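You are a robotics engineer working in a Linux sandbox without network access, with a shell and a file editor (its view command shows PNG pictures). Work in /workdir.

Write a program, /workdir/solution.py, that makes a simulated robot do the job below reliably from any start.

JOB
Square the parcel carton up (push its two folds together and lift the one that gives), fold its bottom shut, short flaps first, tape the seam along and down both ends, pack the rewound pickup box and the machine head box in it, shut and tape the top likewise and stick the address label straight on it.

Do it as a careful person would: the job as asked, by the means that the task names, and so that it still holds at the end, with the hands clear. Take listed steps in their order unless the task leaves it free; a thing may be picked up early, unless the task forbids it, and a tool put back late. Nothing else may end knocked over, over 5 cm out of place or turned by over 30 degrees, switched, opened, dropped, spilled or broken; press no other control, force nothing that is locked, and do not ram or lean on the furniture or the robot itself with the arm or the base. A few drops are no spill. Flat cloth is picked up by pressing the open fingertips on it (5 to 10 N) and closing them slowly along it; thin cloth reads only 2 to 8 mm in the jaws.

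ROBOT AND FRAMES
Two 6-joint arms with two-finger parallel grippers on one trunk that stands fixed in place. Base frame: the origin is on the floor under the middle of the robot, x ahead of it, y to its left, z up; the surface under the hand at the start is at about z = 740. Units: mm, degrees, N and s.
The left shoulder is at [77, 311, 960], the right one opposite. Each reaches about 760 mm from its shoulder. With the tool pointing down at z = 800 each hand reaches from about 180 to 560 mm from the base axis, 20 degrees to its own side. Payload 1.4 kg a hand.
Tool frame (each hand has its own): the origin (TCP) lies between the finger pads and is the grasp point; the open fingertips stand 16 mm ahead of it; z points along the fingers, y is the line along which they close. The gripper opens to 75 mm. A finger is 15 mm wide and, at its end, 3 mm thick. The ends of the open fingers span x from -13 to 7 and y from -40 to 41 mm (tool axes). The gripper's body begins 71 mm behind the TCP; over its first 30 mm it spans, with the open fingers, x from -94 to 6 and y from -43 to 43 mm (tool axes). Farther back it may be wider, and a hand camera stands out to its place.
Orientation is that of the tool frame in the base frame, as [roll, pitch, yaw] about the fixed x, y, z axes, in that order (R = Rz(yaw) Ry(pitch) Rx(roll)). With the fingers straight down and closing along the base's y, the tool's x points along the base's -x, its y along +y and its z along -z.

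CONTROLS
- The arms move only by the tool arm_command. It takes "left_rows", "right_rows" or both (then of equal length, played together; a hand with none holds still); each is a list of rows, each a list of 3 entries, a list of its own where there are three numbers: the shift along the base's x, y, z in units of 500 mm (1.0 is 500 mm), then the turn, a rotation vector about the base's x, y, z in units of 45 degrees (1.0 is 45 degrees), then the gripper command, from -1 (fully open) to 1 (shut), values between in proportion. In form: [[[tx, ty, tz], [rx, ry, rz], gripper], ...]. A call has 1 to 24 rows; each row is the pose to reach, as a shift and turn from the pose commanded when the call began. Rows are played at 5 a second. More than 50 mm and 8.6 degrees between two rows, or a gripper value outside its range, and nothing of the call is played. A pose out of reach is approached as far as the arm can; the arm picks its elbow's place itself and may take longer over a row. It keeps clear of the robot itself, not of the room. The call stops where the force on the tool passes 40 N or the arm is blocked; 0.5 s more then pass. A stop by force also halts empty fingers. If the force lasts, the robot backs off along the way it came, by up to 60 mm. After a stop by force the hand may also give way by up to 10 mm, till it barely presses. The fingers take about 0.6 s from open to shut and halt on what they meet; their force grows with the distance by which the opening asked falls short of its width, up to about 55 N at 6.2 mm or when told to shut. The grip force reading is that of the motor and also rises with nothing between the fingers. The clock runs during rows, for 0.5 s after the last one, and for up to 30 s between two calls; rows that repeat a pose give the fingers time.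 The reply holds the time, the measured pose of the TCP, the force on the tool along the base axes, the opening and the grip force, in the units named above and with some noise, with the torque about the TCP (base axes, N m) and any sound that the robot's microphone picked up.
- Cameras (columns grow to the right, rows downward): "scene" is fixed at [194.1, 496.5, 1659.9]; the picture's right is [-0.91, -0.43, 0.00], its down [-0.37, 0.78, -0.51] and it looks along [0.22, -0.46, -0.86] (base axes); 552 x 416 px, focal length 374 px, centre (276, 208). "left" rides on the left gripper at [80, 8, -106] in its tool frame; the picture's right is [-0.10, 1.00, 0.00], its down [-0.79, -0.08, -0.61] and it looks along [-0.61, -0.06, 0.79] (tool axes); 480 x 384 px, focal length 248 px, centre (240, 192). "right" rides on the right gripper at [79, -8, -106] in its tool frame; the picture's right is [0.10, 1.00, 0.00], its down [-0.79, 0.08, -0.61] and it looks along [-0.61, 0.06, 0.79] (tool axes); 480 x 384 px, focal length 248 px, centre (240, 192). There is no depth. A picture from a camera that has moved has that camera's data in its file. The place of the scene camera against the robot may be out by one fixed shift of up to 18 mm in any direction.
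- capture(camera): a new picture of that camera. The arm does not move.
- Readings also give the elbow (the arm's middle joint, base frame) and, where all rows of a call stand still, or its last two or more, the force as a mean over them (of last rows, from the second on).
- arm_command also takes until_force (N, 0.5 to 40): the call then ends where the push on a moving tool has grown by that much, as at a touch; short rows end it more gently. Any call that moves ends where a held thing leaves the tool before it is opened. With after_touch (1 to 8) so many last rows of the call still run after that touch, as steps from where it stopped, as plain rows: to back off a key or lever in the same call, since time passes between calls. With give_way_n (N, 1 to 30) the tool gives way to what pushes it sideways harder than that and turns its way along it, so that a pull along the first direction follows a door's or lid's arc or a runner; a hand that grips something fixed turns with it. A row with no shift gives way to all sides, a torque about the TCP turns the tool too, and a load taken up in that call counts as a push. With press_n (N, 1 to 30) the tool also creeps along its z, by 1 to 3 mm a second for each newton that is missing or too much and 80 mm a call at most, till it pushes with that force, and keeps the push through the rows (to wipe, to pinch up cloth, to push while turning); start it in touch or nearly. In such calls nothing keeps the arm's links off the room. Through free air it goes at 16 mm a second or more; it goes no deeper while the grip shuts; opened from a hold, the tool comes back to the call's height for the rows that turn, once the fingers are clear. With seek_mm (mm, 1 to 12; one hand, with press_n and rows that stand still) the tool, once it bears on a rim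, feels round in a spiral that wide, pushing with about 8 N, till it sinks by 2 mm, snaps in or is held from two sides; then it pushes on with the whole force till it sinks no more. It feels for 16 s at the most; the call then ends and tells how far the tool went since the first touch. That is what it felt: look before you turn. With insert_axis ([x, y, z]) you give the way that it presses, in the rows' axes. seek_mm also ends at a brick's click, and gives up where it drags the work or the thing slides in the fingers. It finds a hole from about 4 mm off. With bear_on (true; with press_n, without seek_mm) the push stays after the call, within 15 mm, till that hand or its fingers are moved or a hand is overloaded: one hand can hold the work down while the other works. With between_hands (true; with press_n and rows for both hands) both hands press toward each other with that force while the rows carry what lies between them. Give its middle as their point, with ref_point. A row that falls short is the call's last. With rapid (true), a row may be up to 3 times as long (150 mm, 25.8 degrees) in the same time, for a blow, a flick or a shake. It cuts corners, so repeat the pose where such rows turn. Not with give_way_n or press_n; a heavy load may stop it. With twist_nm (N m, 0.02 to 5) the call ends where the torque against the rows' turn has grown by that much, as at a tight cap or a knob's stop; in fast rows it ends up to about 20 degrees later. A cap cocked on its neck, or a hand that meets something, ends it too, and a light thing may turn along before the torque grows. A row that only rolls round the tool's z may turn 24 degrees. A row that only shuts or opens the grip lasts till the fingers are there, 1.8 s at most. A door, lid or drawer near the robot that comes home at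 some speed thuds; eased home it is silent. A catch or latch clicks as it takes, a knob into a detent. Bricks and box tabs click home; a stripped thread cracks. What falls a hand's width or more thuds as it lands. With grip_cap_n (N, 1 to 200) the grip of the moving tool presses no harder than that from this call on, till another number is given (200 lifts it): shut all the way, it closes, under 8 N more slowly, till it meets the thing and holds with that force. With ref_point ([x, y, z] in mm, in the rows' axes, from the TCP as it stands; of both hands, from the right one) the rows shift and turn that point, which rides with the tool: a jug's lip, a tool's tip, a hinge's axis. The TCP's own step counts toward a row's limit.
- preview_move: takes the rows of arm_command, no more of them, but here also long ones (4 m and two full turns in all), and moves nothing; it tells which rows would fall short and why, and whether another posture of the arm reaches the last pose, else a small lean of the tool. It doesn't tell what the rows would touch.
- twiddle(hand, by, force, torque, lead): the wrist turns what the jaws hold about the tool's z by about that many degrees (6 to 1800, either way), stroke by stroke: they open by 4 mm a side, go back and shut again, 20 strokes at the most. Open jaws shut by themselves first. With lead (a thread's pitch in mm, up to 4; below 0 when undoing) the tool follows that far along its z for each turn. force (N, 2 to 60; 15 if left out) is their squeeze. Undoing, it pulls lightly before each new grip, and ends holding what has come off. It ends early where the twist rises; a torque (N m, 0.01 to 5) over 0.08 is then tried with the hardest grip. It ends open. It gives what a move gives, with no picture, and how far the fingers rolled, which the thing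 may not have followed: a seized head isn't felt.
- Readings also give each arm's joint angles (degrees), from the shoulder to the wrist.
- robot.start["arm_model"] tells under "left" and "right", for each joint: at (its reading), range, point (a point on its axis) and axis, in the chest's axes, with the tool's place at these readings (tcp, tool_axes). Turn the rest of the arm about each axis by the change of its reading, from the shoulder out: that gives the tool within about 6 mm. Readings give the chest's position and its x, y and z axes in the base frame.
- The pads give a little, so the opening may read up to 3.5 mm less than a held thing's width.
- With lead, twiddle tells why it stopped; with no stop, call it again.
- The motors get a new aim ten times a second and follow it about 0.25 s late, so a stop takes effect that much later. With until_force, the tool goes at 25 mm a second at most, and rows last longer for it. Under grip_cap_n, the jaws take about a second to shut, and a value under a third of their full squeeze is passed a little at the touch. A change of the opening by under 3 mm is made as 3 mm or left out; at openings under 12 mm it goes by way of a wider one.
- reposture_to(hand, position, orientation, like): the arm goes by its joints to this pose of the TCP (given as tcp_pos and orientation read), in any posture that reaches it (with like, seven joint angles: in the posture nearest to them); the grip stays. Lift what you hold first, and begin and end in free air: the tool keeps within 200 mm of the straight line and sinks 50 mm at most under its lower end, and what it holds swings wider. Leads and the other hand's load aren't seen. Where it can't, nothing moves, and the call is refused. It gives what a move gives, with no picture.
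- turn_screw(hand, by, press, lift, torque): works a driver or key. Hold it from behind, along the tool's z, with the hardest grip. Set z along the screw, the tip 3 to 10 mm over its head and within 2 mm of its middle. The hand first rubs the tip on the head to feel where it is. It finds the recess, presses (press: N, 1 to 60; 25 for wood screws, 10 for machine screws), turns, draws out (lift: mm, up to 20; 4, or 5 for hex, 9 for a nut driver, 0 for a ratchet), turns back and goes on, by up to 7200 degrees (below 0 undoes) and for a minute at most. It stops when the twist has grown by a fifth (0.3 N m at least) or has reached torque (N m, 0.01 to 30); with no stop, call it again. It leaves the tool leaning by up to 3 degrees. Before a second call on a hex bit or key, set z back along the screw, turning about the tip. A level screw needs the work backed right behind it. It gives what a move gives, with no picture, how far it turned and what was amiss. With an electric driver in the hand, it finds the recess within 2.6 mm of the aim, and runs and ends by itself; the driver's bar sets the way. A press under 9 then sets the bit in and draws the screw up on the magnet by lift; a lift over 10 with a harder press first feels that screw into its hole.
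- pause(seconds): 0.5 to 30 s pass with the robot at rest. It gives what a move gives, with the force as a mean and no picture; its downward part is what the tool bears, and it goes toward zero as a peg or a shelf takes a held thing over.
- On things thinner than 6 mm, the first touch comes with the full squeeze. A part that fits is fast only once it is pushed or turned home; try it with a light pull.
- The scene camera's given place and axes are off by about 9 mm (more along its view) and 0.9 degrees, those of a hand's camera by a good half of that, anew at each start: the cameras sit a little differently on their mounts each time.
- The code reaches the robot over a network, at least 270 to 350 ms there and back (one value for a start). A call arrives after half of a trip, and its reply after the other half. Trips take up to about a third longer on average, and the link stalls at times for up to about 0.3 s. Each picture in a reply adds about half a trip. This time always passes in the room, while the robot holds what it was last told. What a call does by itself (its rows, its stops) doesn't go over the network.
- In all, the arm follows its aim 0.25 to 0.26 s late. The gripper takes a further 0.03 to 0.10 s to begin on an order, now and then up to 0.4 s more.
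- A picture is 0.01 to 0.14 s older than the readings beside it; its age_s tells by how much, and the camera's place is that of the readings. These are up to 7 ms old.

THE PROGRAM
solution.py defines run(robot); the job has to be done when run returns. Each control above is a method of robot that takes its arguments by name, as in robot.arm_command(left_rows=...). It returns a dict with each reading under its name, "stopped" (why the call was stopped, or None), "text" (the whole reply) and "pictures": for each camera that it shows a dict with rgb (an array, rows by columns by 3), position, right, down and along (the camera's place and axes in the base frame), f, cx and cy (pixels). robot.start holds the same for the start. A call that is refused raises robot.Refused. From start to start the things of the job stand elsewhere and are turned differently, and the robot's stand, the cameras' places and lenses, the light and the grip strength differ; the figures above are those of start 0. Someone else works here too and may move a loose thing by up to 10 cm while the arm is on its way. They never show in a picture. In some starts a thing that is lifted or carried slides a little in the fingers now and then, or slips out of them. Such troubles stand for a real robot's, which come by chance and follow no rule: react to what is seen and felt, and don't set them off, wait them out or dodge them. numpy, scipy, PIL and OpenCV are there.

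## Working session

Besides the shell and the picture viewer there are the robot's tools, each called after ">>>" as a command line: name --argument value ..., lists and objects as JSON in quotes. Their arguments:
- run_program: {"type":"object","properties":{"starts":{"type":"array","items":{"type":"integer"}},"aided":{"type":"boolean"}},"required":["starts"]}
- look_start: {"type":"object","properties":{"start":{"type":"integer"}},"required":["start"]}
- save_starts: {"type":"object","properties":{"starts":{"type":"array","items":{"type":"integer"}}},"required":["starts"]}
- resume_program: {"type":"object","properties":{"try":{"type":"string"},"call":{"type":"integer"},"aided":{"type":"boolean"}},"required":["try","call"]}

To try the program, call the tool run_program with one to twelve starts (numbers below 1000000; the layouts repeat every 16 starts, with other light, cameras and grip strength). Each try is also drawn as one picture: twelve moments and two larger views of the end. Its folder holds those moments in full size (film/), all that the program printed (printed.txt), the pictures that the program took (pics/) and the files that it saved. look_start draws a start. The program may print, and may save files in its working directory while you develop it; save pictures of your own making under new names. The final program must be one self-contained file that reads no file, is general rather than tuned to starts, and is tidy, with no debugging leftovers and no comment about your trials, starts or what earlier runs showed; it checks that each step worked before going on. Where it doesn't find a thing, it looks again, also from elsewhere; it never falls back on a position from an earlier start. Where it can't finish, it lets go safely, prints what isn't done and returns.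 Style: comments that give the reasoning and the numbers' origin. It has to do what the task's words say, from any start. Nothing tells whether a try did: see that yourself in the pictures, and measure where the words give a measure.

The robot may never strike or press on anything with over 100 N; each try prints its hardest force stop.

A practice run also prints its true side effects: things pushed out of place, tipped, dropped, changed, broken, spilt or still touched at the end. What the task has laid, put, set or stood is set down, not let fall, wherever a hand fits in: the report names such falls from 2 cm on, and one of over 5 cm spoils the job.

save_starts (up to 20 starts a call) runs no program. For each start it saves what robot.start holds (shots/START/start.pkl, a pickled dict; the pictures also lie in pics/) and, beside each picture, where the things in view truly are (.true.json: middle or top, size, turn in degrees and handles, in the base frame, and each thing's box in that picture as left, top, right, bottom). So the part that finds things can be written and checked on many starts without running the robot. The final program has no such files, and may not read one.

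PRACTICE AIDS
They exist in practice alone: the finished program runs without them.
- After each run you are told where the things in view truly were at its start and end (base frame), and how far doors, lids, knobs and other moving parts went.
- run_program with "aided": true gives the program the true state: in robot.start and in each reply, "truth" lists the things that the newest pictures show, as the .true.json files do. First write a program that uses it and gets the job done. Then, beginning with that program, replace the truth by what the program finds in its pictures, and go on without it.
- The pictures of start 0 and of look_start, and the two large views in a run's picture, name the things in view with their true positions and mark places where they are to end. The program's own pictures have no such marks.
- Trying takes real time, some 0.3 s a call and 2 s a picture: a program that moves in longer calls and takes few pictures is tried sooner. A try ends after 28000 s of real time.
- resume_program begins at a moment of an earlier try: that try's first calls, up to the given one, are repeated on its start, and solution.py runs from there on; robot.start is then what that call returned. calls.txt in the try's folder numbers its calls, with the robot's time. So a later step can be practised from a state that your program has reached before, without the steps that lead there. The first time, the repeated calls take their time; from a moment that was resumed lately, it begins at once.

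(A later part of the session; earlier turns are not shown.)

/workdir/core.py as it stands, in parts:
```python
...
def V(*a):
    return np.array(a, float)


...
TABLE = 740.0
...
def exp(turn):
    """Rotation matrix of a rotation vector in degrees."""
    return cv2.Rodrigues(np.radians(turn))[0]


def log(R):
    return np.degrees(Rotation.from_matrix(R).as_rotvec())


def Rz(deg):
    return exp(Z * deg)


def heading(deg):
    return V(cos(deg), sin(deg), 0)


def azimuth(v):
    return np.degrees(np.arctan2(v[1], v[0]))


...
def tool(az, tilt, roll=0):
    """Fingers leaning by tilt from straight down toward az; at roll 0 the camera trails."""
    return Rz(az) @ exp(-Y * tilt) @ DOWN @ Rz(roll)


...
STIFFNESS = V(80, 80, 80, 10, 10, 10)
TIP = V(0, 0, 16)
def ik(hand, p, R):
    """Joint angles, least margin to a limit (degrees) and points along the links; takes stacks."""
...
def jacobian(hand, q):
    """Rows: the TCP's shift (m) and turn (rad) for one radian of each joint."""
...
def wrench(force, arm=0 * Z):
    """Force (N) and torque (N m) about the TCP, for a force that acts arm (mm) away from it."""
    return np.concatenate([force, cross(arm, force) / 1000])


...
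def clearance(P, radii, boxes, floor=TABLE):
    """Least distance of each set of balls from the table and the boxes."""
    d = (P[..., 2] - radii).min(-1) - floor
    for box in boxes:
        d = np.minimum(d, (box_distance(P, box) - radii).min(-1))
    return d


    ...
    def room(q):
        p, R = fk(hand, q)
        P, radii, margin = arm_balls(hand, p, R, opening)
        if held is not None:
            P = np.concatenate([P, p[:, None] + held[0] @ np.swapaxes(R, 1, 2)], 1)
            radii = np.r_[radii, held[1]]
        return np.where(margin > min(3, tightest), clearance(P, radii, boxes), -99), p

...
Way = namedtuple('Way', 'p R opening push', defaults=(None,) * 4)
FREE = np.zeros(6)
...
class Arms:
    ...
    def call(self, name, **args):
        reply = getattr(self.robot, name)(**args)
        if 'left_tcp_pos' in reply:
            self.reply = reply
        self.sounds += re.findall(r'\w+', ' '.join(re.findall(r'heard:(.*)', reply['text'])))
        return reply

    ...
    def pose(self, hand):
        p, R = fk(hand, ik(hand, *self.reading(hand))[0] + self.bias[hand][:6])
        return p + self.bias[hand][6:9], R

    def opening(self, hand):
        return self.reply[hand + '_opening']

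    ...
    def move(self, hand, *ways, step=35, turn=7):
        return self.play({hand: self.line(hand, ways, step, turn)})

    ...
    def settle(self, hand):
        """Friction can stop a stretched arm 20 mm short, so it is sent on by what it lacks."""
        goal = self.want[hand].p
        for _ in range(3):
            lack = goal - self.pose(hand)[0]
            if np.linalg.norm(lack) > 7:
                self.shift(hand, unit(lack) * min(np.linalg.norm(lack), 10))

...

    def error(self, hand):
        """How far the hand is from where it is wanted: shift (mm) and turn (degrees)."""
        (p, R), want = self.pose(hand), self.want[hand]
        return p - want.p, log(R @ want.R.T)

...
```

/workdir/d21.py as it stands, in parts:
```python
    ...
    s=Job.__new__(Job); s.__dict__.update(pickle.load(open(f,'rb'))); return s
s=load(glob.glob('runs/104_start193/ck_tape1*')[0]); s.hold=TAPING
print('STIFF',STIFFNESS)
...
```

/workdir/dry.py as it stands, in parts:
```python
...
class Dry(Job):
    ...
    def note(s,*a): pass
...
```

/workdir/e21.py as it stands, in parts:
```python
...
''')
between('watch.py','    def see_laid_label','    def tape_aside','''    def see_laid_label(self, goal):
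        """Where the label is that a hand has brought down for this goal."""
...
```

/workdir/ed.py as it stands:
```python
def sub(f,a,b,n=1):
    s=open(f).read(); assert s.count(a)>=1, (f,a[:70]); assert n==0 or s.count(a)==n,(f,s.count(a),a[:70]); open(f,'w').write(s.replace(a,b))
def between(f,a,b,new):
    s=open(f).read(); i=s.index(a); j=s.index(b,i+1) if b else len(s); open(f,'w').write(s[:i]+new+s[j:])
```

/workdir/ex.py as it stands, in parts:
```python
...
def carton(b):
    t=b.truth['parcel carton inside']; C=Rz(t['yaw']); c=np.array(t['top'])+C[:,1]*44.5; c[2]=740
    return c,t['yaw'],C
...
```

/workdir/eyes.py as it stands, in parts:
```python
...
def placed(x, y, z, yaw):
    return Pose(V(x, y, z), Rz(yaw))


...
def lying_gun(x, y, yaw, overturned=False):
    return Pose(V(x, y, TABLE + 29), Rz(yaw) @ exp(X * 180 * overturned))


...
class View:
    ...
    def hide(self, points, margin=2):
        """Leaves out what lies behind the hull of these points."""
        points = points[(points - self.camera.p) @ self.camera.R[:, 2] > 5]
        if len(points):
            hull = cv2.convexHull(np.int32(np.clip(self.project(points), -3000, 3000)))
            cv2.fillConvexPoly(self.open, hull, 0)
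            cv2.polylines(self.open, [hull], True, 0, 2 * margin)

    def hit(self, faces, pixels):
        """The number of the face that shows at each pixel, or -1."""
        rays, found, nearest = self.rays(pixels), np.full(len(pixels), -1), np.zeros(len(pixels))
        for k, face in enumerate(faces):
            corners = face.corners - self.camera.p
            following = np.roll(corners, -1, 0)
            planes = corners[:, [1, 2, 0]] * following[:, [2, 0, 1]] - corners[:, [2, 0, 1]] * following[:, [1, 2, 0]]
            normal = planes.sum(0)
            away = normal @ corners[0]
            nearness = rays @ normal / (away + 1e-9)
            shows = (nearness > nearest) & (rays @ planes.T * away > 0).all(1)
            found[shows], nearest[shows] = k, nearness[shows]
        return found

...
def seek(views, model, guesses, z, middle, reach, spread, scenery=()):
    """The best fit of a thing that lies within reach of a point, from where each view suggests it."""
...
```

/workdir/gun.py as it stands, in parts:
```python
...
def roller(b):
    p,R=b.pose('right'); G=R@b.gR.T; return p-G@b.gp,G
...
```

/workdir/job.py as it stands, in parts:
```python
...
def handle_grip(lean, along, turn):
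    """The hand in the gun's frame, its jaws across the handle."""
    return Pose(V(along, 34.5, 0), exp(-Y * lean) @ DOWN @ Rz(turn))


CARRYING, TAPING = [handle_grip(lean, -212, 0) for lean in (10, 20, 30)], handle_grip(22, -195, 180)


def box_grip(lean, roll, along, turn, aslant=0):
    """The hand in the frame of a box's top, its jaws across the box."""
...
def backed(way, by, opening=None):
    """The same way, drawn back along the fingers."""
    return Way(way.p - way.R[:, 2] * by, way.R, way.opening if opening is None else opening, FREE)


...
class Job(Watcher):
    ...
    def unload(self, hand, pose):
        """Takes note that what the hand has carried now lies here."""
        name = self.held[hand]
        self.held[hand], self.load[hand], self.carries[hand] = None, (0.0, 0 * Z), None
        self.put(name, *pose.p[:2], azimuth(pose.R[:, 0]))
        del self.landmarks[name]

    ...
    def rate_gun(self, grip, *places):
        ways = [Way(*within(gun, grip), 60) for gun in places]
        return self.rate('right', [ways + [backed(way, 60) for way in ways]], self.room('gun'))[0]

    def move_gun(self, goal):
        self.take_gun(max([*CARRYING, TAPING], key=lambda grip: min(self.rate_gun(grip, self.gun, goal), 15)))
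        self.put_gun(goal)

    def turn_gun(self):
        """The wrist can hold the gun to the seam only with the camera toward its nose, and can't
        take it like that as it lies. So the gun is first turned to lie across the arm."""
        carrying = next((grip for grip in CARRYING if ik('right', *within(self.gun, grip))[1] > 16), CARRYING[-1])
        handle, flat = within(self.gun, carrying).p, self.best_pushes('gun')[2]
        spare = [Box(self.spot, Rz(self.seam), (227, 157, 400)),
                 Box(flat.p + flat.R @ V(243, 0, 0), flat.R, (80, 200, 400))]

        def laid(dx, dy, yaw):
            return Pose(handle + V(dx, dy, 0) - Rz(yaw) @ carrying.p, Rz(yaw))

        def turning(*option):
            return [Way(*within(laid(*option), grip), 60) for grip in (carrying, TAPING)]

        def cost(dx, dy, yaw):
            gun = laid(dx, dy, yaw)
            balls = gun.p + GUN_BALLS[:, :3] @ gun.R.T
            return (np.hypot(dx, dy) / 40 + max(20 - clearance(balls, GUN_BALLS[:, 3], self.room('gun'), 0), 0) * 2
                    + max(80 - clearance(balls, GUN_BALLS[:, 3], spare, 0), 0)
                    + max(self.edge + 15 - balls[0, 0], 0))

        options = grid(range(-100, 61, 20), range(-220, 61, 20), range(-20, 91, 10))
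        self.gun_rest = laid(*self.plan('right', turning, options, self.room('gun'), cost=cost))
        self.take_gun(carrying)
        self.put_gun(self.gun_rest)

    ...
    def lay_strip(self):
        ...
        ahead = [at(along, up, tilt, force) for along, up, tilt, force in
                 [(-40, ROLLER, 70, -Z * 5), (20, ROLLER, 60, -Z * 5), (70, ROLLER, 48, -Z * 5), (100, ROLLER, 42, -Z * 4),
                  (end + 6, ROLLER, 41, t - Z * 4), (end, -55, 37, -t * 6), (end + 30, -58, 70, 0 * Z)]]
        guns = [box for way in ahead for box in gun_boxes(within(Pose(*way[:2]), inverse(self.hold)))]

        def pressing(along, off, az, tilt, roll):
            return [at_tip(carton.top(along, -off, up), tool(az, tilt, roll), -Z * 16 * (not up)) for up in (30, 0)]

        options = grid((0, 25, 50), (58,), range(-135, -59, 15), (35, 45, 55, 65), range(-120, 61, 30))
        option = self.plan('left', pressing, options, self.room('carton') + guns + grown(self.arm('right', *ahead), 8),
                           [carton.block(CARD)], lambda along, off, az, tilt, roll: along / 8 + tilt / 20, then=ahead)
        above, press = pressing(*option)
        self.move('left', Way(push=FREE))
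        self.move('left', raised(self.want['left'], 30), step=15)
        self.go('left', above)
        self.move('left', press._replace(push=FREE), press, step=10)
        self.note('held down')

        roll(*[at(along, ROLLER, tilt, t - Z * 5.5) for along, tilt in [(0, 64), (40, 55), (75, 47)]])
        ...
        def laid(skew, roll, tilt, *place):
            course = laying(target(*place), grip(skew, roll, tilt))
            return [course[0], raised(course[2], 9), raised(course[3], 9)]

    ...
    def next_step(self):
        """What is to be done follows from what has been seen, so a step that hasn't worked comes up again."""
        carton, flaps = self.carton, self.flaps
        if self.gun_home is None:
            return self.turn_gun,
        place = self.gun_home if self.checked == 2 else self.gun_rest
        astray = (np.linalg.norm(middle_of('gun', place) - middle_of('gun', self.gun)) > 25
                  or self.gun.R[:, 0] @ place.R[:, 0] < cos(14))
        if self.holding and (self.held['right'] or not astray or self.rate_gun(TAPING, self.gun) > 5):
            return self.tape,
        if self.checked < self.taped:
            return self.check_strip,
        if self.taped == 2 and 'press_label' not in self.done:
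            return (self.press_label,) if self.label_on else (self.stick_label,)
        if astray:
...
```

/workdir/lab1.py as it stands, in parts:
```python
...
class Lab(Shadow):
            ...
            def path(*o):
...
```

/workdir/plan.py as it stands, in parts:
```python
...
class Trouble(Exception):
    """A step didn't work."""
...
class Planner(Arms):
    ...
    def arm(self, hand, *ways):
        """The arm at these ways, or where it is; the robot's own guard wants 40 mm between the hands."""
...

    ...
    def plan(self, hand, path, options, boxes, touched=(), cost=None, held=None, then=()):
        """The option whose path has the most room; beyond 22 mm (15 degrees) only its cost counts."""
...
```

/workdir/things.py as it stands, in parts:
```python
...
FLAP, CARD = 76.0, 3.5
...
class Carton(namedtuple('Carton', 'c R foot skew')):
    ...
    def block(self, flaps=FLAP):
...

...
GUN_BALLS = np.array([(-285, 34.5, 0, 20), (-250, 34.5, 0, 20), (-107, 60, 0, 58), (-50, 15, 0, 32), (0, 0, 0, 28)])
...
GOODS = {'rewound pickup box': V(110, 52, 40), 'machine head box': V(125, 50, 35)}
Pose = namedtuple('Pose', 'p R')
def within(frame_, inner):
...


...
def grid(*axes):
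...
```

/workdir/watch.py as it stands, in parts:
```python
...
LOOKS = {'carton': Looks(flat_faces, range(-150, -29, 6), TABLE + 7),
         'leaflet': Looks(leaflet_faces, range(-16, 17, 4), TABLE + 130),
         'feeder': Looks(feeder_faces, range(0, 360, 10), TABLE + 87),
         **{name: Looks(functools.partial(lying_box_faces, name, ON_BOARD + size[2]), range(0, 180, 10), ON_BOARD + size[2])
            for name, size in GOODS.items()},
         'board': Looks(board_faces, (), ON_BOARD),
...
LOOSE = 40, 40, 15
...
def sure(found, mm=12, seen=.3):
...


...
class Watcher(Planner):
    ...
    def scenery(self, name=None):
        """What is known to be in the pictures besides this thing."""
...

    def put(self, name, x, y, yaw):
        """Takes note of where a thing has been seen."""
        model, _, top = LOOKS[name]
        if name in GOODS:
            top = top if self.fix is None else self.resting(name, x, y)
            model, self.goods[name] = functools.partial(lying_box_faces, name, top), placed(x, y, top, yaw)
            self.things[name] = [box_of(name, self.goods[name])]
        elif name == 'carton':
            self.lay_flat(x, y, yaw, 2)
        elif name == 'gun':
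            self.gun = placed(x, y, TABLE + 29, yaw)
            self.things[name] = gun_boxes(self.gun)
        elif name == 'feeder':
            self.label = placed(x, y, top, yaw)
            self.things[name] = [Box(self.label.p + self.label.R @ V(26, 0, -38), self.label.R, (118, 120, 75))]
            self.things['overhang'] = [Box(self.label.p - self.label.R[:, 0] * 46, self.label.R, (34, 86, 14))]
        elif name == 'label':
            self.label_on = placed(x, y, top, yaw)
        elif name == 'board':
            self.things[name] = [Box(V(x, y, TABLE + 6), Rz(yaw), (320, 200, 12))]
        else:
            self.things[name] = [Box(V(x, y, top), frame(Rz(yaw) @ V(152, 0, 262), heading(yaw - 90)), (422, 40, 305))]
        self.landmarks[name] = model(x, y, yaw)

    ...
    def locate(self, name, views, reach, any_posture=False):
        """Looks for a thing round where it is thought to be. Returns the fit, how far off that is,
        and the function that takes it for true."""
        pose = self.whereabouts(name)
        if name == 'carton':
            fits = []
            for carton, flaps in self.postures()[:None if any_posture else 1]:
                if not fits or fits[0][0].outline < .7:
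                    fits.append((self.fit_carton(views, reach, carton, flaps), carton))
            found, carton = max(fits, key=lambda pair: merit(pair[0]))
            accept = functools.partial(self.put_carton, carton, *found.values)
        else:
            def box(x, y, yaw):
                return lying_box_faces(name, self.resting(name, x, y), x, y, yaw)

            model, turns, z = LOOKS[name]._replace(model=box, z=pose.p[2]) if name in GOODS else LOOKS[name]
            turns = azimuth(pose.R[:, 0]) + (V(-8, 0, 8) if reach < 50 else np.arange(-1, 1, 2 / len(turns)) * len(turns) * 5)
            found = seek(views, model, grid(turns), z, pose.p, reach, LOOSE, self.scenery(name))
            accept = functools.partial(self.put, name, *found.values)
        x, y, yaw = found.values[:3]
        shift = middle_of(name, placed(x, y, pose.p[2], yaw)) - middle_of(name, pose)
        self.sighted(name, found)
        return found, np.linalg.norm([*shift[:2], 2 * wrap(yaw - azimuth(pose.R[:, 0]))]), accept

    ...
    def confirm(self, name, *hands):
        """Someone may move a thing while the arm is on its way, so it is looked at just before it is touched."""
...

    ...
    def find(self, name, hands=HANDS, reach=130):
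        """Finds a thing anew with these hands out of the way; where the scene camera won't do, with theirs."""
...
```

View /workdir/v/a.png

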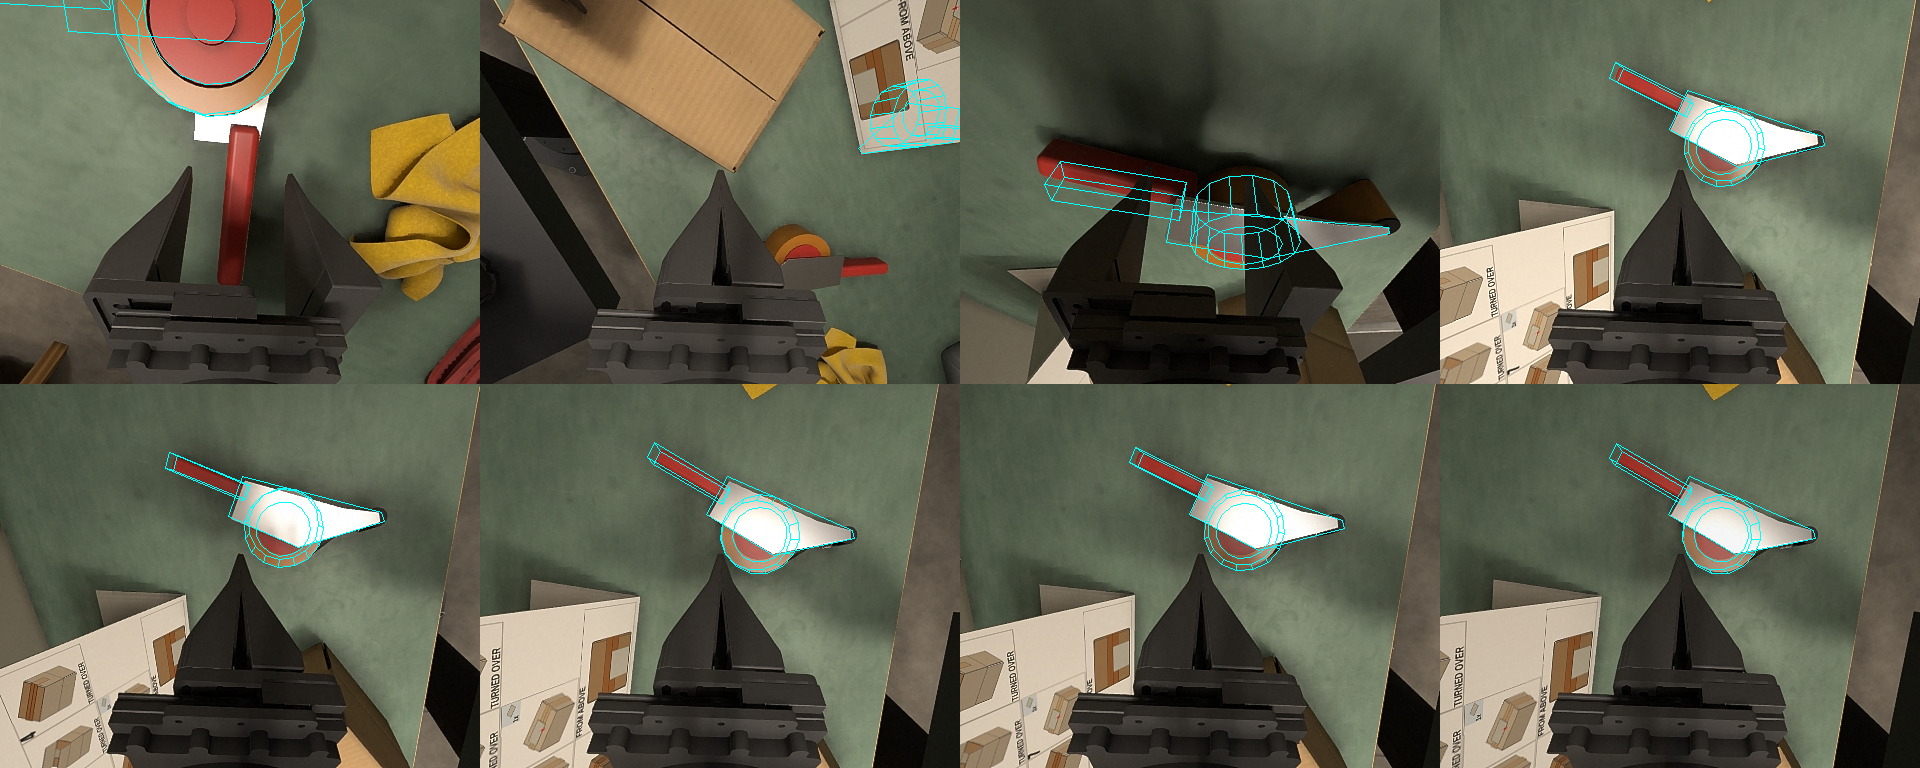

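```bash
cd /workdir; export OMP_NUM_THREADS=1; cat > e23.py <<'E'
from ed import *
# eyes
sub('eyes.py','''    def hit(self, faces, pixels):''','''    def without(self, points):
        view = copy.copy(self)
        view.open = self.open.copy()
        view.hide(points)
        return view

    def hit(self, faces, pixels):''')
# watch
sub('watch.py','''    def put(self, name, x, y, yaw):''','''    def put(self, name, x, y, yaw, overturned=False):''')
sub('watch.py','''            self.gun = placed(x, y, TABLE + 29, yaw)
''','''            model, self.gun = functools.partial(gun_faces, overturned=overturned), lying_gun(x, y, yaw, overturned)
''')
between('watch.py','''            model, turns, z = LOOKS[name]._replace(model=box''','''        x, y, yaw = found.values[:3]''','''            def sought(overturned):
                """The gun's bright plate could be mistaken for the leaflet."""
                return seek([view.without(self.landmarks['leaflet'][0].corners) for view in views] if overturned else views,
                            functools.partial(model, overturned=True) if overturned else model,
                            grid(turns), z, pose.p, reach, LOOSE, self.scenery(name)), overturned

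            model, turns, z = LOOKS[name]._replace(model=box, z=pose.p[2]) if name in GOODS else LOOKS[name]
            turns = azimuth(pose.R[:, 0]) + (V(-8, 0, 8) if reach < 50 else np.arange(-1, 1, 2 / len(turns)) * len(turns) * 5)
            found, overturned = first = sought(bool(pose.R[2, 2] < 0))
            if name == 'gun' and any_posture and not sure(found, 25):  # it may have fallen on its other side
                found, overturned = max(first, sought(not overturned), key=lambda pair: sure(pair[0], 25))
            accept = functools.partial(self.put, name, *found.values, overturned)
''')
# core
sub('core.py','''    def error(self, hand):''','''    def cap_grip(self, hand, newtons):
        rows = self.rows(hand, [(*self.sent[hand], self.want[hand].opening)])
        self.call('arm_command', grip_cap_n=newtons, **{hand + '_rows': rows})

    def error(self, hand):''')
# job
sub('job.py','''        self.put(name, *pose.p[:2], azimuth(pose.R[:, 0]))
''','''        self.put(name, *pose.p[:2], azimuth(pose.R[:, 0]), bool(pose.R[2, 2] < -.9))
''')
between('job.py','''    def move_gun(self, goal):''','''    def turn_gun(self):''','''    def crowding(self, gun):
        """How far the gun, lying so, would be too near to other things or to the table's edge."""
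        balls = gun.p + GUN_BALLS[:, :3] @ gun.R.T
        return max(20 - clearance(balls, GUN_BALLS[:, 3], self.room('gun'), 0), 0) * 2 + max(self.edge + 15 - balls[:, 0].min(), 0)

    def move_gun(self, goal):
        """Where no grip takes a dropped gun all the way, it is set down as nearly right as the wrist allows."""
        def short_of_goal(dx, dy, turn):
            R = Rz(turn) @ goal.R
            return Pose(goal.p + V(dx, dy, 0) + (goal.R - R) @ TAPING.p, R)

        def fetching(grip, *place):
            ways = [Way(*within(gun, grip), 60) for gun in (self.gun, short_of_goal(*place))]
            return ways + [backed(way, 60) for way in ways]

        grip = max([*CARRYING, TAPING], key=lambda grip: min(self.rate_gun(grip, self.gun, goal), 15))
        if min(ik('right', *within(gun, grip))[1] for gun in (self.gun, goal)) < 0:
            costs = {place: np.hypot(*place[:2]) / 15 + abs(place[2]) / 6 + self.crowding(short_of_goal(*place))
                     for place in grid((0, -70, 70), (0, -70, 70), range(-150, 181, 30))}
            grips = [Pose(p, exp(X * 180 * (goal.R[2, 2] < 0)) @ R) for p, R in FETCHING]
            grip, *place = self.plan('right', fetching, [(grip, *place) for grip in grips for place in costs], self.room('gun'),
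                                     cost=lambda grip, *place: costs[place])
            goal = short_of_goal(*place)
        self.take_gun(grip)
        self.put_gun(goal)

    def turn_gun_over(self):
        """Lightly held by the end of its handle, an overturned gun pivots between the pads. So the hand
        can stand it on its nose, and lay it down on its other side, end over end."""
        def tumbling(gun, turn, first, high):
            end, az = gun.p + gun.R @ V(-262, 34.5, 0), azimuth(gun.R[:, 0])
            return [Way(end + heading(az) * on + Z * up, tool(az, lean, turn), 0, FREE) for on, up, lean in
                    [(0, 0, first), (5, 120, high), (20, 232, high), (110, 240, high), (190, 200, high), (260, 110, high / 2), (280, 0, 0)]]

        def landed(gun):
            """Half a turn about the line along which the jaws close."""
            return within(gun, Pose(V(-2 * 262 + 280, 0, 0), exp(Y * 180)))

        places = [within(self.gun, Pose(0 * Z, np.eye(3)))] + [
            within(lying_gun(*place, self.gun.R[2, 2] < 0), Pose(V(262, -34.5, 0), np.eye(3)))
            for place in grid(range(420, 581, 40), range(-720, -439, 40), range(135, 241, 15))]
        costs = [self.crowding(gun) + self.crowding(landed(gun)) + 12 * (k > 0) for k, gun in enumerate(places)]
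        options = [(k, *grip, high) for k in np.argsort(costs)[:150]
                   for grip in [(0, -15), (0, 15), (180, -25), (180, 10)] for high in (-50, -35, 35)]
        k, *option = self.plan('right', lambda k, *option: tumbling(places[k], *option), options, self.room('gun') + self.arm('left'),
                               cost=lambda k, *option: costs[k])
        if k:
            return self.move_gun(places[k])
        self.go('right', backed(tumbling(self.gun, *option)[0], 60, 60))
        self.confirm('gun', 'right')
        ways = tumbling(self.gun, *option)
        self.move('right', backed(ways[0], 60, 60), backed(ways[0], -3, 60), step=15)
        self.settle('right')
        self.lost.add('gun')
        self.cap_grip('right', 12)  # enough for its 4.4 N, too little to keep it from pivoting
        try:
            self.move('right', *[Way(opening=0)] * 7)
            if self.opening('right') < 16:
                raise Trouble('the right hand has missed the gun')
            self.move('right', *ways[1:], step=10)
            self.note('over')
            self.grip('right', 60)
        finally:
            self.cap_grip('right', 200)
        self.move('right', backed(ways[-1], 65, 60), step=20)
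        gun = landed(self.gun)
        self.put('gun', *gun.p[:2], azimuth(gun.R[:, 0]), bool(gun.R[2, 2] < 0))
        self.find('gun', ['right'])

''')
sub('job.py',"places = [within(self.gun, Pose(0 * Z, np.eye(3)))] + [\n            within(","places = [self.gun] + [\n            within(")
sub('job.py','''            gun = laid(dx, dy, yaw)
            balls = gun.p + GUN_BALLS[:, :3] @ gun.R.T
            return (np.hypot(dx, dy) / 40 + max(20 - clearance(balls, GUN_BALLS[:, 3], self.room('gun'), 0), 0) * 2
                    + max(80 - clearance(balls, GUN_BALLS[:, 3], spare, 0), 0)
                    + max(self.edge + 15 - balls[0, 0], 0))
''','''            gun = laid(dx, dy, yaw)
            balls = gun.p + GUN_BALLS[:, :3] @ gun.R.T
            return np.hypot(dx, dy) / 40 + self.crowding(gun) + max(80 - clearance(balls, GUN_BALLS[:, 3], spare, 0), 0)
''')
sub('job.py','''handle_grip(22, -195, 180)
''','''handle_grip(22, -195, 180)
# For a gun that lies anyhow; with the fingers' fins toward its nose the hand has to keep off the plate.
FETCHING = [handle_grip(lean, -235, 0) for lean in (5, 20, 35)] + [handle_grip(lean, -205, 180) for lean in (-28, -12, 5, 22)]
''')
sub('job.py','''        place = self.gun_home if self.checked == 2 else self.gun_rest
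        astray''','''        if self.gun.R[2, 2] < 0:
            return self.turn_gun_over,
        place = self.gun_home if self.checked == 2 else self.gun_rest
        astray''')
# the left hand's hold
sub('job.py','''        options = grid((0, 25, 50), (58,), range(-135, -59, 15), (35, 45, 55, 65), range(-120, 61, 30))
''','''        def cost(along, off, az, tilt, roll):
            """Far out, the arm is too soft to bear down with all 16 N, and the carton would slide away from the roller."""
            way = pressing(along, off, az, tilt, roll)[1]
            J = jacobian('left', ik('left', way.p, way.R)[0])
            give = np.linalg.norm(J[:3] @ (J.T @ wrench(t * 6 - Z * 16, way.R @ TIP) / STIFFNESS))
            return along / 10 + tilt / 20 + 2 * max(14 - 16 * self.stretch / give, 0)

        options = grid((0, 25, 50), (58,), range(-135, -59, 15), (35, 45, 55, 65), range(-120, 61, 30))
''')
sub('job.py','''[carton.block(CARD)], lambda along, off, az, tilt, roll: along / 8 + tilt / 20, then=ahead)''','''[carton.block(CARD)], cost, then=ahead)''')
E
python e23.py; sed -n '/def sought/,/x, y, yaw = found/p' watch.py | tail -5; cat > d24.py <<'E'
import pickle,glob,sys,time
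from job import *
np.set_printoptions(precision=0,suppress=True,linewidth=200)
class Done(BaseException): pass
class D(Job):
    def reaches(s,*a): return True
    def planned(s,hand,path,option,score): s.log.append((path.__name__[:6],[int(o) for o in option if not isinstance(o,Pose)],round(score))); super().planned(hand,path,option,score)
    def go(s,*a): raise Done
    def take_gun(s,grip): pass
    def put_gun(s,g): s.put('gun',*g.p[:2],azimuth(g.R[:,0]),bool(g.R[2,2]<0)); s.log.append((g.p[:2].round().tolist(),round(azimuth(g.R[:,0]))))
def load(f):
    s=D.__new__(D); s.__dict__.update(pickle.load(open(f,'rb'))); s.log=[]; return s
for r,g in [('104_start194',(329,-534,158)),('104_start193',(400,-560,60)),('100_start188',(450,-600,-100)),('100_start180',(500,-500,10)),('100_start184',(380,-450,100)),('100_start191',(420,-700,-60))]:
    s=load(glob.glob(f'runs/{r}/ck_tape1*')[0]); s.put('gun',*g,True); t=time.time()
    for k in range(4):
        try: s.turn_gun_over()
        except Done: s.log.append('GO'); break
        except Trouble as e: s.log.append(str(e)); break
    print(r,round(time.time()-t,1),s.log)
E
python d24.py
```

```text
            found, overturned = first = sought(bool(pose.R[2, 2] < 0))
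            if name == 'gun' and any_posture and not sure(found, 25):  # it may have fallen on its other side
                found, overturned = max(first, sought(not overturned), key=lambda pair: sure(pair[0], 25))
            accept = functools.partial(self.put, name, *found.values, overturned)
        x, y, yaw = found.values[:3]
104_start194 1.9 [('<lambd', [253, 180, -25, -50], 63), ('fetchi', [0, 0, 0], 44), ([296.0, -541.0], -165), ('<lambd', [0, 180, -25, -50], 63), 'GO']
104_start193 1.9 [('<lambd', [253, 180, -25, -50], 63), ('fetchi', [0, 0, 0], 6), ([296.0, -541.0], -165), ('<lambd', [0, 180, -25, -50], 63), 'GO']
100_start188 2.3 [('<lambd', [253, 180, -25, -50], 63), ('fetchi', [0, 0, 90], 0), ([559.0, -637.0], -75), ('<lambd', [253, 180, -25, -50], 63), ('fetchi', [0, 0, 0], 0), ([296.0, -541.0], -165), ('<lambd', [0, 180, -25, -50], 63), 'GO']
100_start180 2.6 [('<lambd', [169, 180, -25, -50], 55), ('fetchi', [0, 0, -60], 26), ([470.0, -275.0], 75), ('<lambd', [169, 180, -25, -35], 54), ('fetchi', [0, 0, 0], 51), ([290.0, -359.0], 135), ('<lambd', [0, 180, -25, -50], 55), 'GO']
100_start184 0.8 [('<lambd', [0, 180, -25, -50], 13), 'GO']
100_start191 3.0 [('<lambd', [314, 180, -25, -50], 41), ('fetchi', [0, 0, -90], 39), ([590.0, -220.0], 60), ('<lambd', [314, 180, -25, -50], 41), ('fetchi', [0, 0, 0], 17), ([336.0, -339.0], 150), ('<lambd', [0, 180, -25, -50], 41), 'GO']
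```

```bash
cd /workdir && ls && cmp solution.py old/solution_b.py && echo same && cat shim.py && wc -l core.py things.py eyes.py plan.py watch.py job.py aided.py
```

```text
__pycache__
aided.py
build.py
chk.py
chk2.py
core.py
d1.py
d10.py
d11.py
d12.py
d2.py
d20.py
d21.py
d22.py
d23.py
d24.py
d3.py
d4.py
d5.py
d6.py
d7.py
d7a.txt
d7b.txt
d8.py
d9.py
dev.py
dry.py
dry.sh
e20.py
e21.py
e23.py
ed.py
ex.py
eyes.py
gun.py
job.py
kin.py
known
lab1.py
lay.py
lib.py
old
pics
plan.py
recs.py
runs
scan.py
shim.py
shots
show.sh
solution.py
sq.py
st.sh
start0
sv.py
t.py
t10.py
t11.py
t12.py
t2.py
t3.py
t4.py
t5.py
t6.py
t7.py
t8.py
t9.py
tab.py
things.py
tools.py
top.txt
v
v1.py
v10.py
v11.py
v12.py
v13.py
v14.py
v15.py
v16.py
v17.py
v18.py
v19.py
v2.py
v20.py
v21.py
v22.py
v23.py
v24.py
v25.py
v26.py
v27.py
v28.py
v29.py
v3.py
v30.py
v31.py
v32.py
v33.py
v34.py
v35.py
v36.py
v37.py
v38.py
v4.py
v40.py
v41.py
v42.py
v43.py
v5.py
v6.py
v7.py
v8.py
v9.py
vs.py
watch.py
same
import os, sys
os.environ['OMP_NUM_THREADS'] = '1'
sys.path.insert(0, '/workdir')
from aided import *
def run(robot): main(robot)
   464 core.py
    95 things.py
   419 eyes.py
   118 plan.py
   446 watch.py
  1417 job.py
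    79 aided.py
  3038 total
```

```bash
cd /workdir && for f in core things eyes plan watch job; do if [ -f old/${f}23a.py ]; then diff -u old/${f}23a.py $f.py; fi; done
```

```text
--- old/core23a.py	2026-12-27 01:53:01.053984952 +0000
+++ core.py	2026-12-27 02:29:23.480941444 +0000
@@ -444,6 +444,10 @@
     def grip(self, hand, opening):
         return self.play({hand: [Way(opening=opening)] * 3})
 
+    def cap_grip(self, hand, newtons):
+        rows = self.rows(hand, [(*self.sent[hand], self.want[hand].opening)])
+        self.call('arm_command', grip_cap_n=newtons, **{hand + '_rows': rows})
+
     def error(self, hand):
         """How far the hand is from where it is wanted: shift (mm) and turn (degrees)."""
         (p, R), want = self.pose(hand), self.want[hand]
--- old/eyes23a.py	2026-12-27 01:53:01.059157576 +0000
+++ eyes.py	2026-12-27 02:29:23.480259044 +0000
@@ -13,6 +13,7 @@
            'purple': ((.27, 1.3), (.17, .9), (-3, 1.2)),
            'white': ((-.1, .28), (-.02, .4), (.2, 2)),
            'paper': ((.05, .3), (-.02, .4), (-1.2, 2)),
+           'steel': ((.04, .33), (.03, .45), (-.7, 2)),
            'black': ((.04, .3), (.06, .5), (-4, -.15)),
            'board': ((.06, .6), (-.6, .06), (-1.2, .8))}
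 SOFTNESS = V(.015, .02, .06)
@@ -76,10 +77,18 @@
     return carton_faces(lying(x, y, yaw + 180, angle, ON_FLAPS), (0, 0, 0, 0))
 
 
-def gun_faces(x, y, yaw):
-    gun = placed(x, y, TABLE + 29, yaw)
-    return (prism(gun, disc(-106, 60, 54.8), -25, 23, 'orange', 'roll') + prism(gun, disc(-106, 60, 37.5), 24.5, 24.5, 'red', 'hub')
-            + prism(gun, oblong(-295, -175, 23.5, 45.5), -16, 14, 'red', 'handle'))
+def lying_gun(x, y, yaw, overturned=False):
+    return Pose(V(x, y, TABLE + 29), Rz(yaw) @ exp(X * 180 * overturned))
+
+
+def gun_faces(x, y, yaw, overturned=False):
+    """Overturned, it shows its side plate, which hides half of the roll."""
+    gun, plate = placed(x, y, TABLE + 29, yaw), V((8, 0), (-75, 74), (-184, 72), (-184, 15), (0, -8))
+    side = V(1, -1 if overturned else 1)
+    return (prism(gun, disc(-106, 60, 54.8) * side, -25, 23, 'rim' if overturned else 'orange', 'roll')
+            + prism(gun, disc(-106, 60, 37.5) * side, 24.5, 24.5, 'red', 'hub')
+            + prism(gun, oblong(-295, -175, 23.5, 45.5) * side, -16, 14, 'red', 'handle')
+            + prism(gun, plate * side, 25, 25, 'steel', 'plate') * overturned)
 
 
 def box_faces(name, top, tag='white'):
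@@ -185,6 +194,12 @@
             cv2.fillConvexPoly(self.open, hull, 0)
             cv2.polylines(self.open, [hull], True, 0, 2 * margin)
 
+    def without(self, points):
+        view = copy.copy(self)
+        view.open = self.open.copy()
+        view.hide(points)
+        return view
+
     def hit(self, faces, pixels):
         """The number of the face that shows at each pixel, or -1."""
         rays, found, nearest = self.rays(pixels), np.full(len(pixels), -1), np.zeros(len(pixels))
--- old/watch23a.py	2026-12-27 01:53:01.064093109 +0000
+++ watch.py	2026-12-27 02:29:23.480822634 +0000
@@ -222,7 +222,7 @@
     def sighted(self, name, found):
         pass
 
-    def put(self, name, x, y, yaw):
+    def put(self, name, x, y, yaw, overturned=False):
         """Takes note of where a thing has been seen."""
         model, _, top = LOOKS[name]
         if name in GOODS:
@@ -232,7 +232,7 @@
         elif name == 'carton':
             self.lay_flat(x, y, yaw, 2)
         elif name == 'gun':
-            self.gun = placed(x, y, TABLE + 29, yaw)
+            model, self.gun = functools.partial(gun_faces, overturned=overturned), lying_gun(x, y, yaw, overturned)
             self.things[name] = gun_boxes(self.gun)
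         elif name == 'feeder':
             self.label = placed(x, y, top, yaw)
@@ -304,10 +304,18 @@
             def box(x, y, yaw):
                 return lying_box_faces(name, self.resting(name, x, y), x, y, yaw)
 
+            def sought(overturned):
+                """The gun's bright plate could be mistaken for the leaflet."""
+                return seek([view.without(self.landmarks['leaflet'][0].corners) for view in views] if overturned else views,
+                            functools.partial(model, overturned=True) if overturned else model,
+                            grid(turns), z, pose.p, reach, LOOSE, self.scenery(name)), overturned
+
             model, turns, z = LOOKS[name]._replace(model=box, z=pose.p[2]) if name in GOODS else LOOKS[name]
             turns = azimuth(pose.R[:, 0]) + (V(-8, 0, 8) if reach < 50 else np.arange(-1, 1, 2 / len(turns)) * len(turns) * 5)
-            found = seek(views, model, grid(turns), z, pose.p, reach, LOOSE, self.scenery(name))
-            accept = functools.partial(self.put, name, *found.values)
+            found, overturned = first = sought(bool(pose.R[2, 2] < 0))
+            if name == 'gun' and any_posture and not sure(found, 25):  # it may have fallen on its other side
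+                found, overturned = max(first, sought(not overturned), key=lambda pair: sure(pair[0], 25))
+            accept = functools.partial(self.put, name, *found.values, overturned)
         x, y, yaw = found.values[:3]
         shift = middle_of(name, placed(x, y, pose.p[2], yaw)) - middle_of(name, pose)
         self.sighted(name, found)
--- old/job23a.py	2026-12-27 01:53:01.066695531 +0000
+++ job.py	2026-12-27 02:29:23.482543986 +0000
@@ -9,6 +9,8 @@
 
 
 CARRYING, TAPING = [handle_grip(lean, -212, 0) for lean in (10, 20, 30)], handle_grip(22, -195, 180)
+# For a gun that lies anyhow; with the fingers' fins toward its nose the hand has to keep off the plate.
+FETCHING = [handle_grip(lean, -235, 0) for lean in (5, 20, 35)] + [handle_grip(lean, -205, 180) for lean in (-28, -12, 5, 22)]
 
 
 def box_grip(lean, roll, along, turn, aslant=0):
@@ -712,7 +714,7 @@
         """Takes note that what the hand has carried now lies here."""
         name = self.held[hand]
         self.held[hand], self.load[hand], self.carries[hand] = None, (0.0, 0 * Z), None
-        self.put(name, *pose.p[:2], azimuth(pose.R[:, 0]))
+        self.put(name, *pose.p[:2], azimuth(pose.R[:, 0]), bool(pose.R[2, 2] < -.9))
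         del self.landmarks[name]
 
     def put_gun(self, gun):
@@ -730,10 +732,75 @@
         ways = [Way(*within(gun, grip), 60) for gun in places]
         return self.rate('right', [ways + [backed(way, 60) for way in ways]], self.room('gun'))[0]
 
+    def crowding(self, gun):
+        """How far the gun, lying so, would be too near to other things or to the table's edge."""
+        balls = gun.p + GUN_BALLS[:, :3] @ gun.R.T
+        return max(20 - clearance(balls, GUN_BALLS[:, 3], self.room('gun'), 0), 0) * 2 + max(self.edge + 15 - balls[:, 0].min(), 0)
+
     def move_gun(self, goal):
-        self.take_gun(max([*CARRYING, TAPING], key=lambda grip: min(self.rate_gun(grip, self.gun, goal), 15)))
+        """Where no grip takes a dropped gun all the way, it is set down as nearly right as the wrist allows."""
+        def short_of_goal(dx, dy, turn):
+            R = Rz(turn) @ goal.R
+            return Pose(goal.p + V(dx, dy, 0) + (goal.R - R) @ TAPING.p, R)
+
+        def fetching(grip, *place):
+            ways = [Way(*within(gun, grip), 60) for gun in (self.gun, short_of_goal(*place))]
+            return ways + [backed(way, 60) for way in ways]
+
+        grip = max([*CARRYING, TAPING], key=lambda grip: min(self.rate_gun(grip, self.gun, goal), 15))
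+        if min(ik('right', *within(gun, grip))[1] for gun in (self.gun, goal)) < 0:
+            costs = {place: np.hypot(*place[:2]) / 15 + abs(place[2]) / 6 + self.crowding(short_of_goal(*place))
+                     for place in grid((0, -70, 70), (0, -70, 70), range(-150, 181, 30))}
+            grips = [Pose(p, exp(X * 180 * (goal.R[2, 2] < 0)) @ R) for p, R in FETCHING]
+            grip, *place = self.plan('right', fetching, [(grip, *place) for grip in grips for place in costs], self.room('gun'),
+                                     cost=lambda grip, *place: costs[place])
+            goal = short_of_goal(*place)
+        self.take_gun(grip)
         self.put_gun(goal)
 
+    def turn_gun_over(self):
+        """Lightly held by the end of its handle, an overturned gun pivots between the pads. So the hand
+        can stand it on its nose, and lay it down on its other side, end over end."""
+        def tumbling(gun, turn, first, high):
+            end, az = gun.p + gun.R @ V(-262, 34.5, 0), azimuth(gun.R[:, 0])
+            return [Way(end + heading(az) * on + Z * up, tool(az, lean, turn), 0, FREE) for on, up, lean in
+                    [(0, 0, first), (5, 120, high), (20, 232, high), (110, 240, high), (190, 200, high), (260, 110, high / 2), (280, 0, 0)]]
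+
+        def landed(gun):
+            """Half a turn about the line along which the jaws close."""
+            return within(gun, Pose(V(-2 * 262 + 280, 0, 0), exp(Y * 180)))
+
+        places = [self.gun] + [
+            within(lying_gun(*place, self.gun.R[2, 2] < 0), Pose(V(262, -34.5, 0), np.eye(3)))
+            for place in grid(range(420, 581, 40), range(-720, -439, 40), range(135, 241, 15))]
+        costs = [self.crowding(gun) + self.crowding(landed(gun)) + 12 * (k > 0) for k, gun in enumerate(places)]
+        options = [(k, *grip, high) for k in np.argsort(costs)[:150]
+                   for grip in [(0, -15), (0, 15), (180, -25), (180, 10)] for high in (-50, -35, 35)]
+        k, *option = self.plan('right', lambda k, *option: tumbling(places[k], *option), options, self.room('gun') + self.arm('left'),
+                               cost=lambda k, *option: costs[k])
+        if k:
+            return self.move_gun(places[k])
+        self.go('right', backed(tumbling(self.gun, *option)[0], 60, 60))
+        self.confirm('gun', 'right')
+        ways = tumbling(self.gun, *option)
+        self.move('right', backed(ways[0], 60, 60), backed(ways[0], -3, 60), step=15)
+        self.settle('right')
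+        self.lost.add('gun')
+        self.cap_grip('right', 12)  # enough for its 4.4 N, too little to keep it from pivoting
+        try:
+            self.move('right', *[Way(opening=0)] * 7)
+            if self.opening('right') < 16:
+                raise Trouble('the right hand has missed the gun')
+            self.move('right', *ways[1:], step=10)
+            self.note('over')
+            self.grip('right', 60)
+        finally:
+            self.cap_grip('right', 200)
+        self.move('right', backed(ways[-1], 65, 60), step=20)
+        gun = landed(self.gun)
+        self.put('gun', *gun.p[:2], azimuth(gun.R[:, 0]), bool(gun.R[2, 2] < 0))
+        self.find('gun', ['right'])
+
     def turn_gun(self):
         """The wrist can hold the gun to the seam only with the camera toward its nose, and can't
         take it like that as it lies. So the gun is first turned to lie across the arm."""
@@ -751,9 +818,7 @@
         def cost(dx, dy, yaw):
             gun = laid(dx, dy, yaw)
             balls = gun.p + GUN_BALLS[:, :3] @ gun.R.T
-            return (np.hypot(dx, dy) / 40 + max(20 - clearance(balls, GUN_BALLS[:, 3], self.room('gun'), 0), 0) * 2
-                    + max(80 - clearance(balls, GUN_BALLS[:, 3], spare, 0), 0)
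-                    + max(self.edge + 15 - balls[0, 0], 0))
+            return np.hypot(dx, dy) / 40 + self.crowding(gun) + max(80 - clearance(balls, GUN_BALLS[:, 3], spare, 0), 0)
 
         options = grid(range(-100, 61, 20), range(-220, 61, 20), range(-20, 91, 10))
         self.gun_rest = laid(*self.plan('right', turning, options, self.room('gun'), cost=cost))
@@ -871,9 +936,16 @@
         def pressing(along, off, az, tilt, roll):
             return [at_tip(carton.top(along, -off, up), tool(az, tilt, roll), -Z * 16 * (not up)) for up in (30, 0)]
 
+        def cost(along, off, az, tilt, roll):
+            """Far out, the arm is too soft to bear down with all 16 N, and the carton would slide away from the roller."""
+            way = pressing(along, off, az, tilt, roll)[1]
+            J = jacobian('left', ik('left', way.p, way.R)[0])
+            give = np.linalg.norm(J[:3] @ (J.T @ wrench(t * 6 - Z * 16, way.R @ TIP) / STIFFNESS))
+            return along / 10 + tilt / 20 + 2 * max(14 - 16 * self.stretch / give, 0)
+
         options = grid((0, 25, 50), (58,), range(-135, -59, 15), (35, 45, 55, 65), range(-120, 61, 30))
         option = self.plan('left', pressing, options, self.room('carton') + guns + grown(self.arm('right', *ahead), 8),
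-                           [carton.block(CARD)], lambda along, off, az, tilt, roll: along / 8 + tilt / 20, then=ahead)
+                           [carton.block(CARD)], cost, then=ahead)
         above, press = pressing(*option)
         self.move('left', Way(push=FREE))
         self.move('left', raised(self.want['left'], 30), step=15)
@@ -1232,6 +1304,8 @@
         carton, flaps = self.carton, self.flaps
         if self.gun_home is None:
             return self.turn_gun,
+        if self.gun.R[2, 2] < 0:
+            return self.turn_gun_over,
         place = self.gun_home if self.checked == 2 else self.gun_rest
         astray = (np.linalg.norm(middle_of('gun', place) - middle_of('gun', self.gun)) > 25
                   or self.gun.R[:, 0] @ place.R[:, 0] < cos(14))
```

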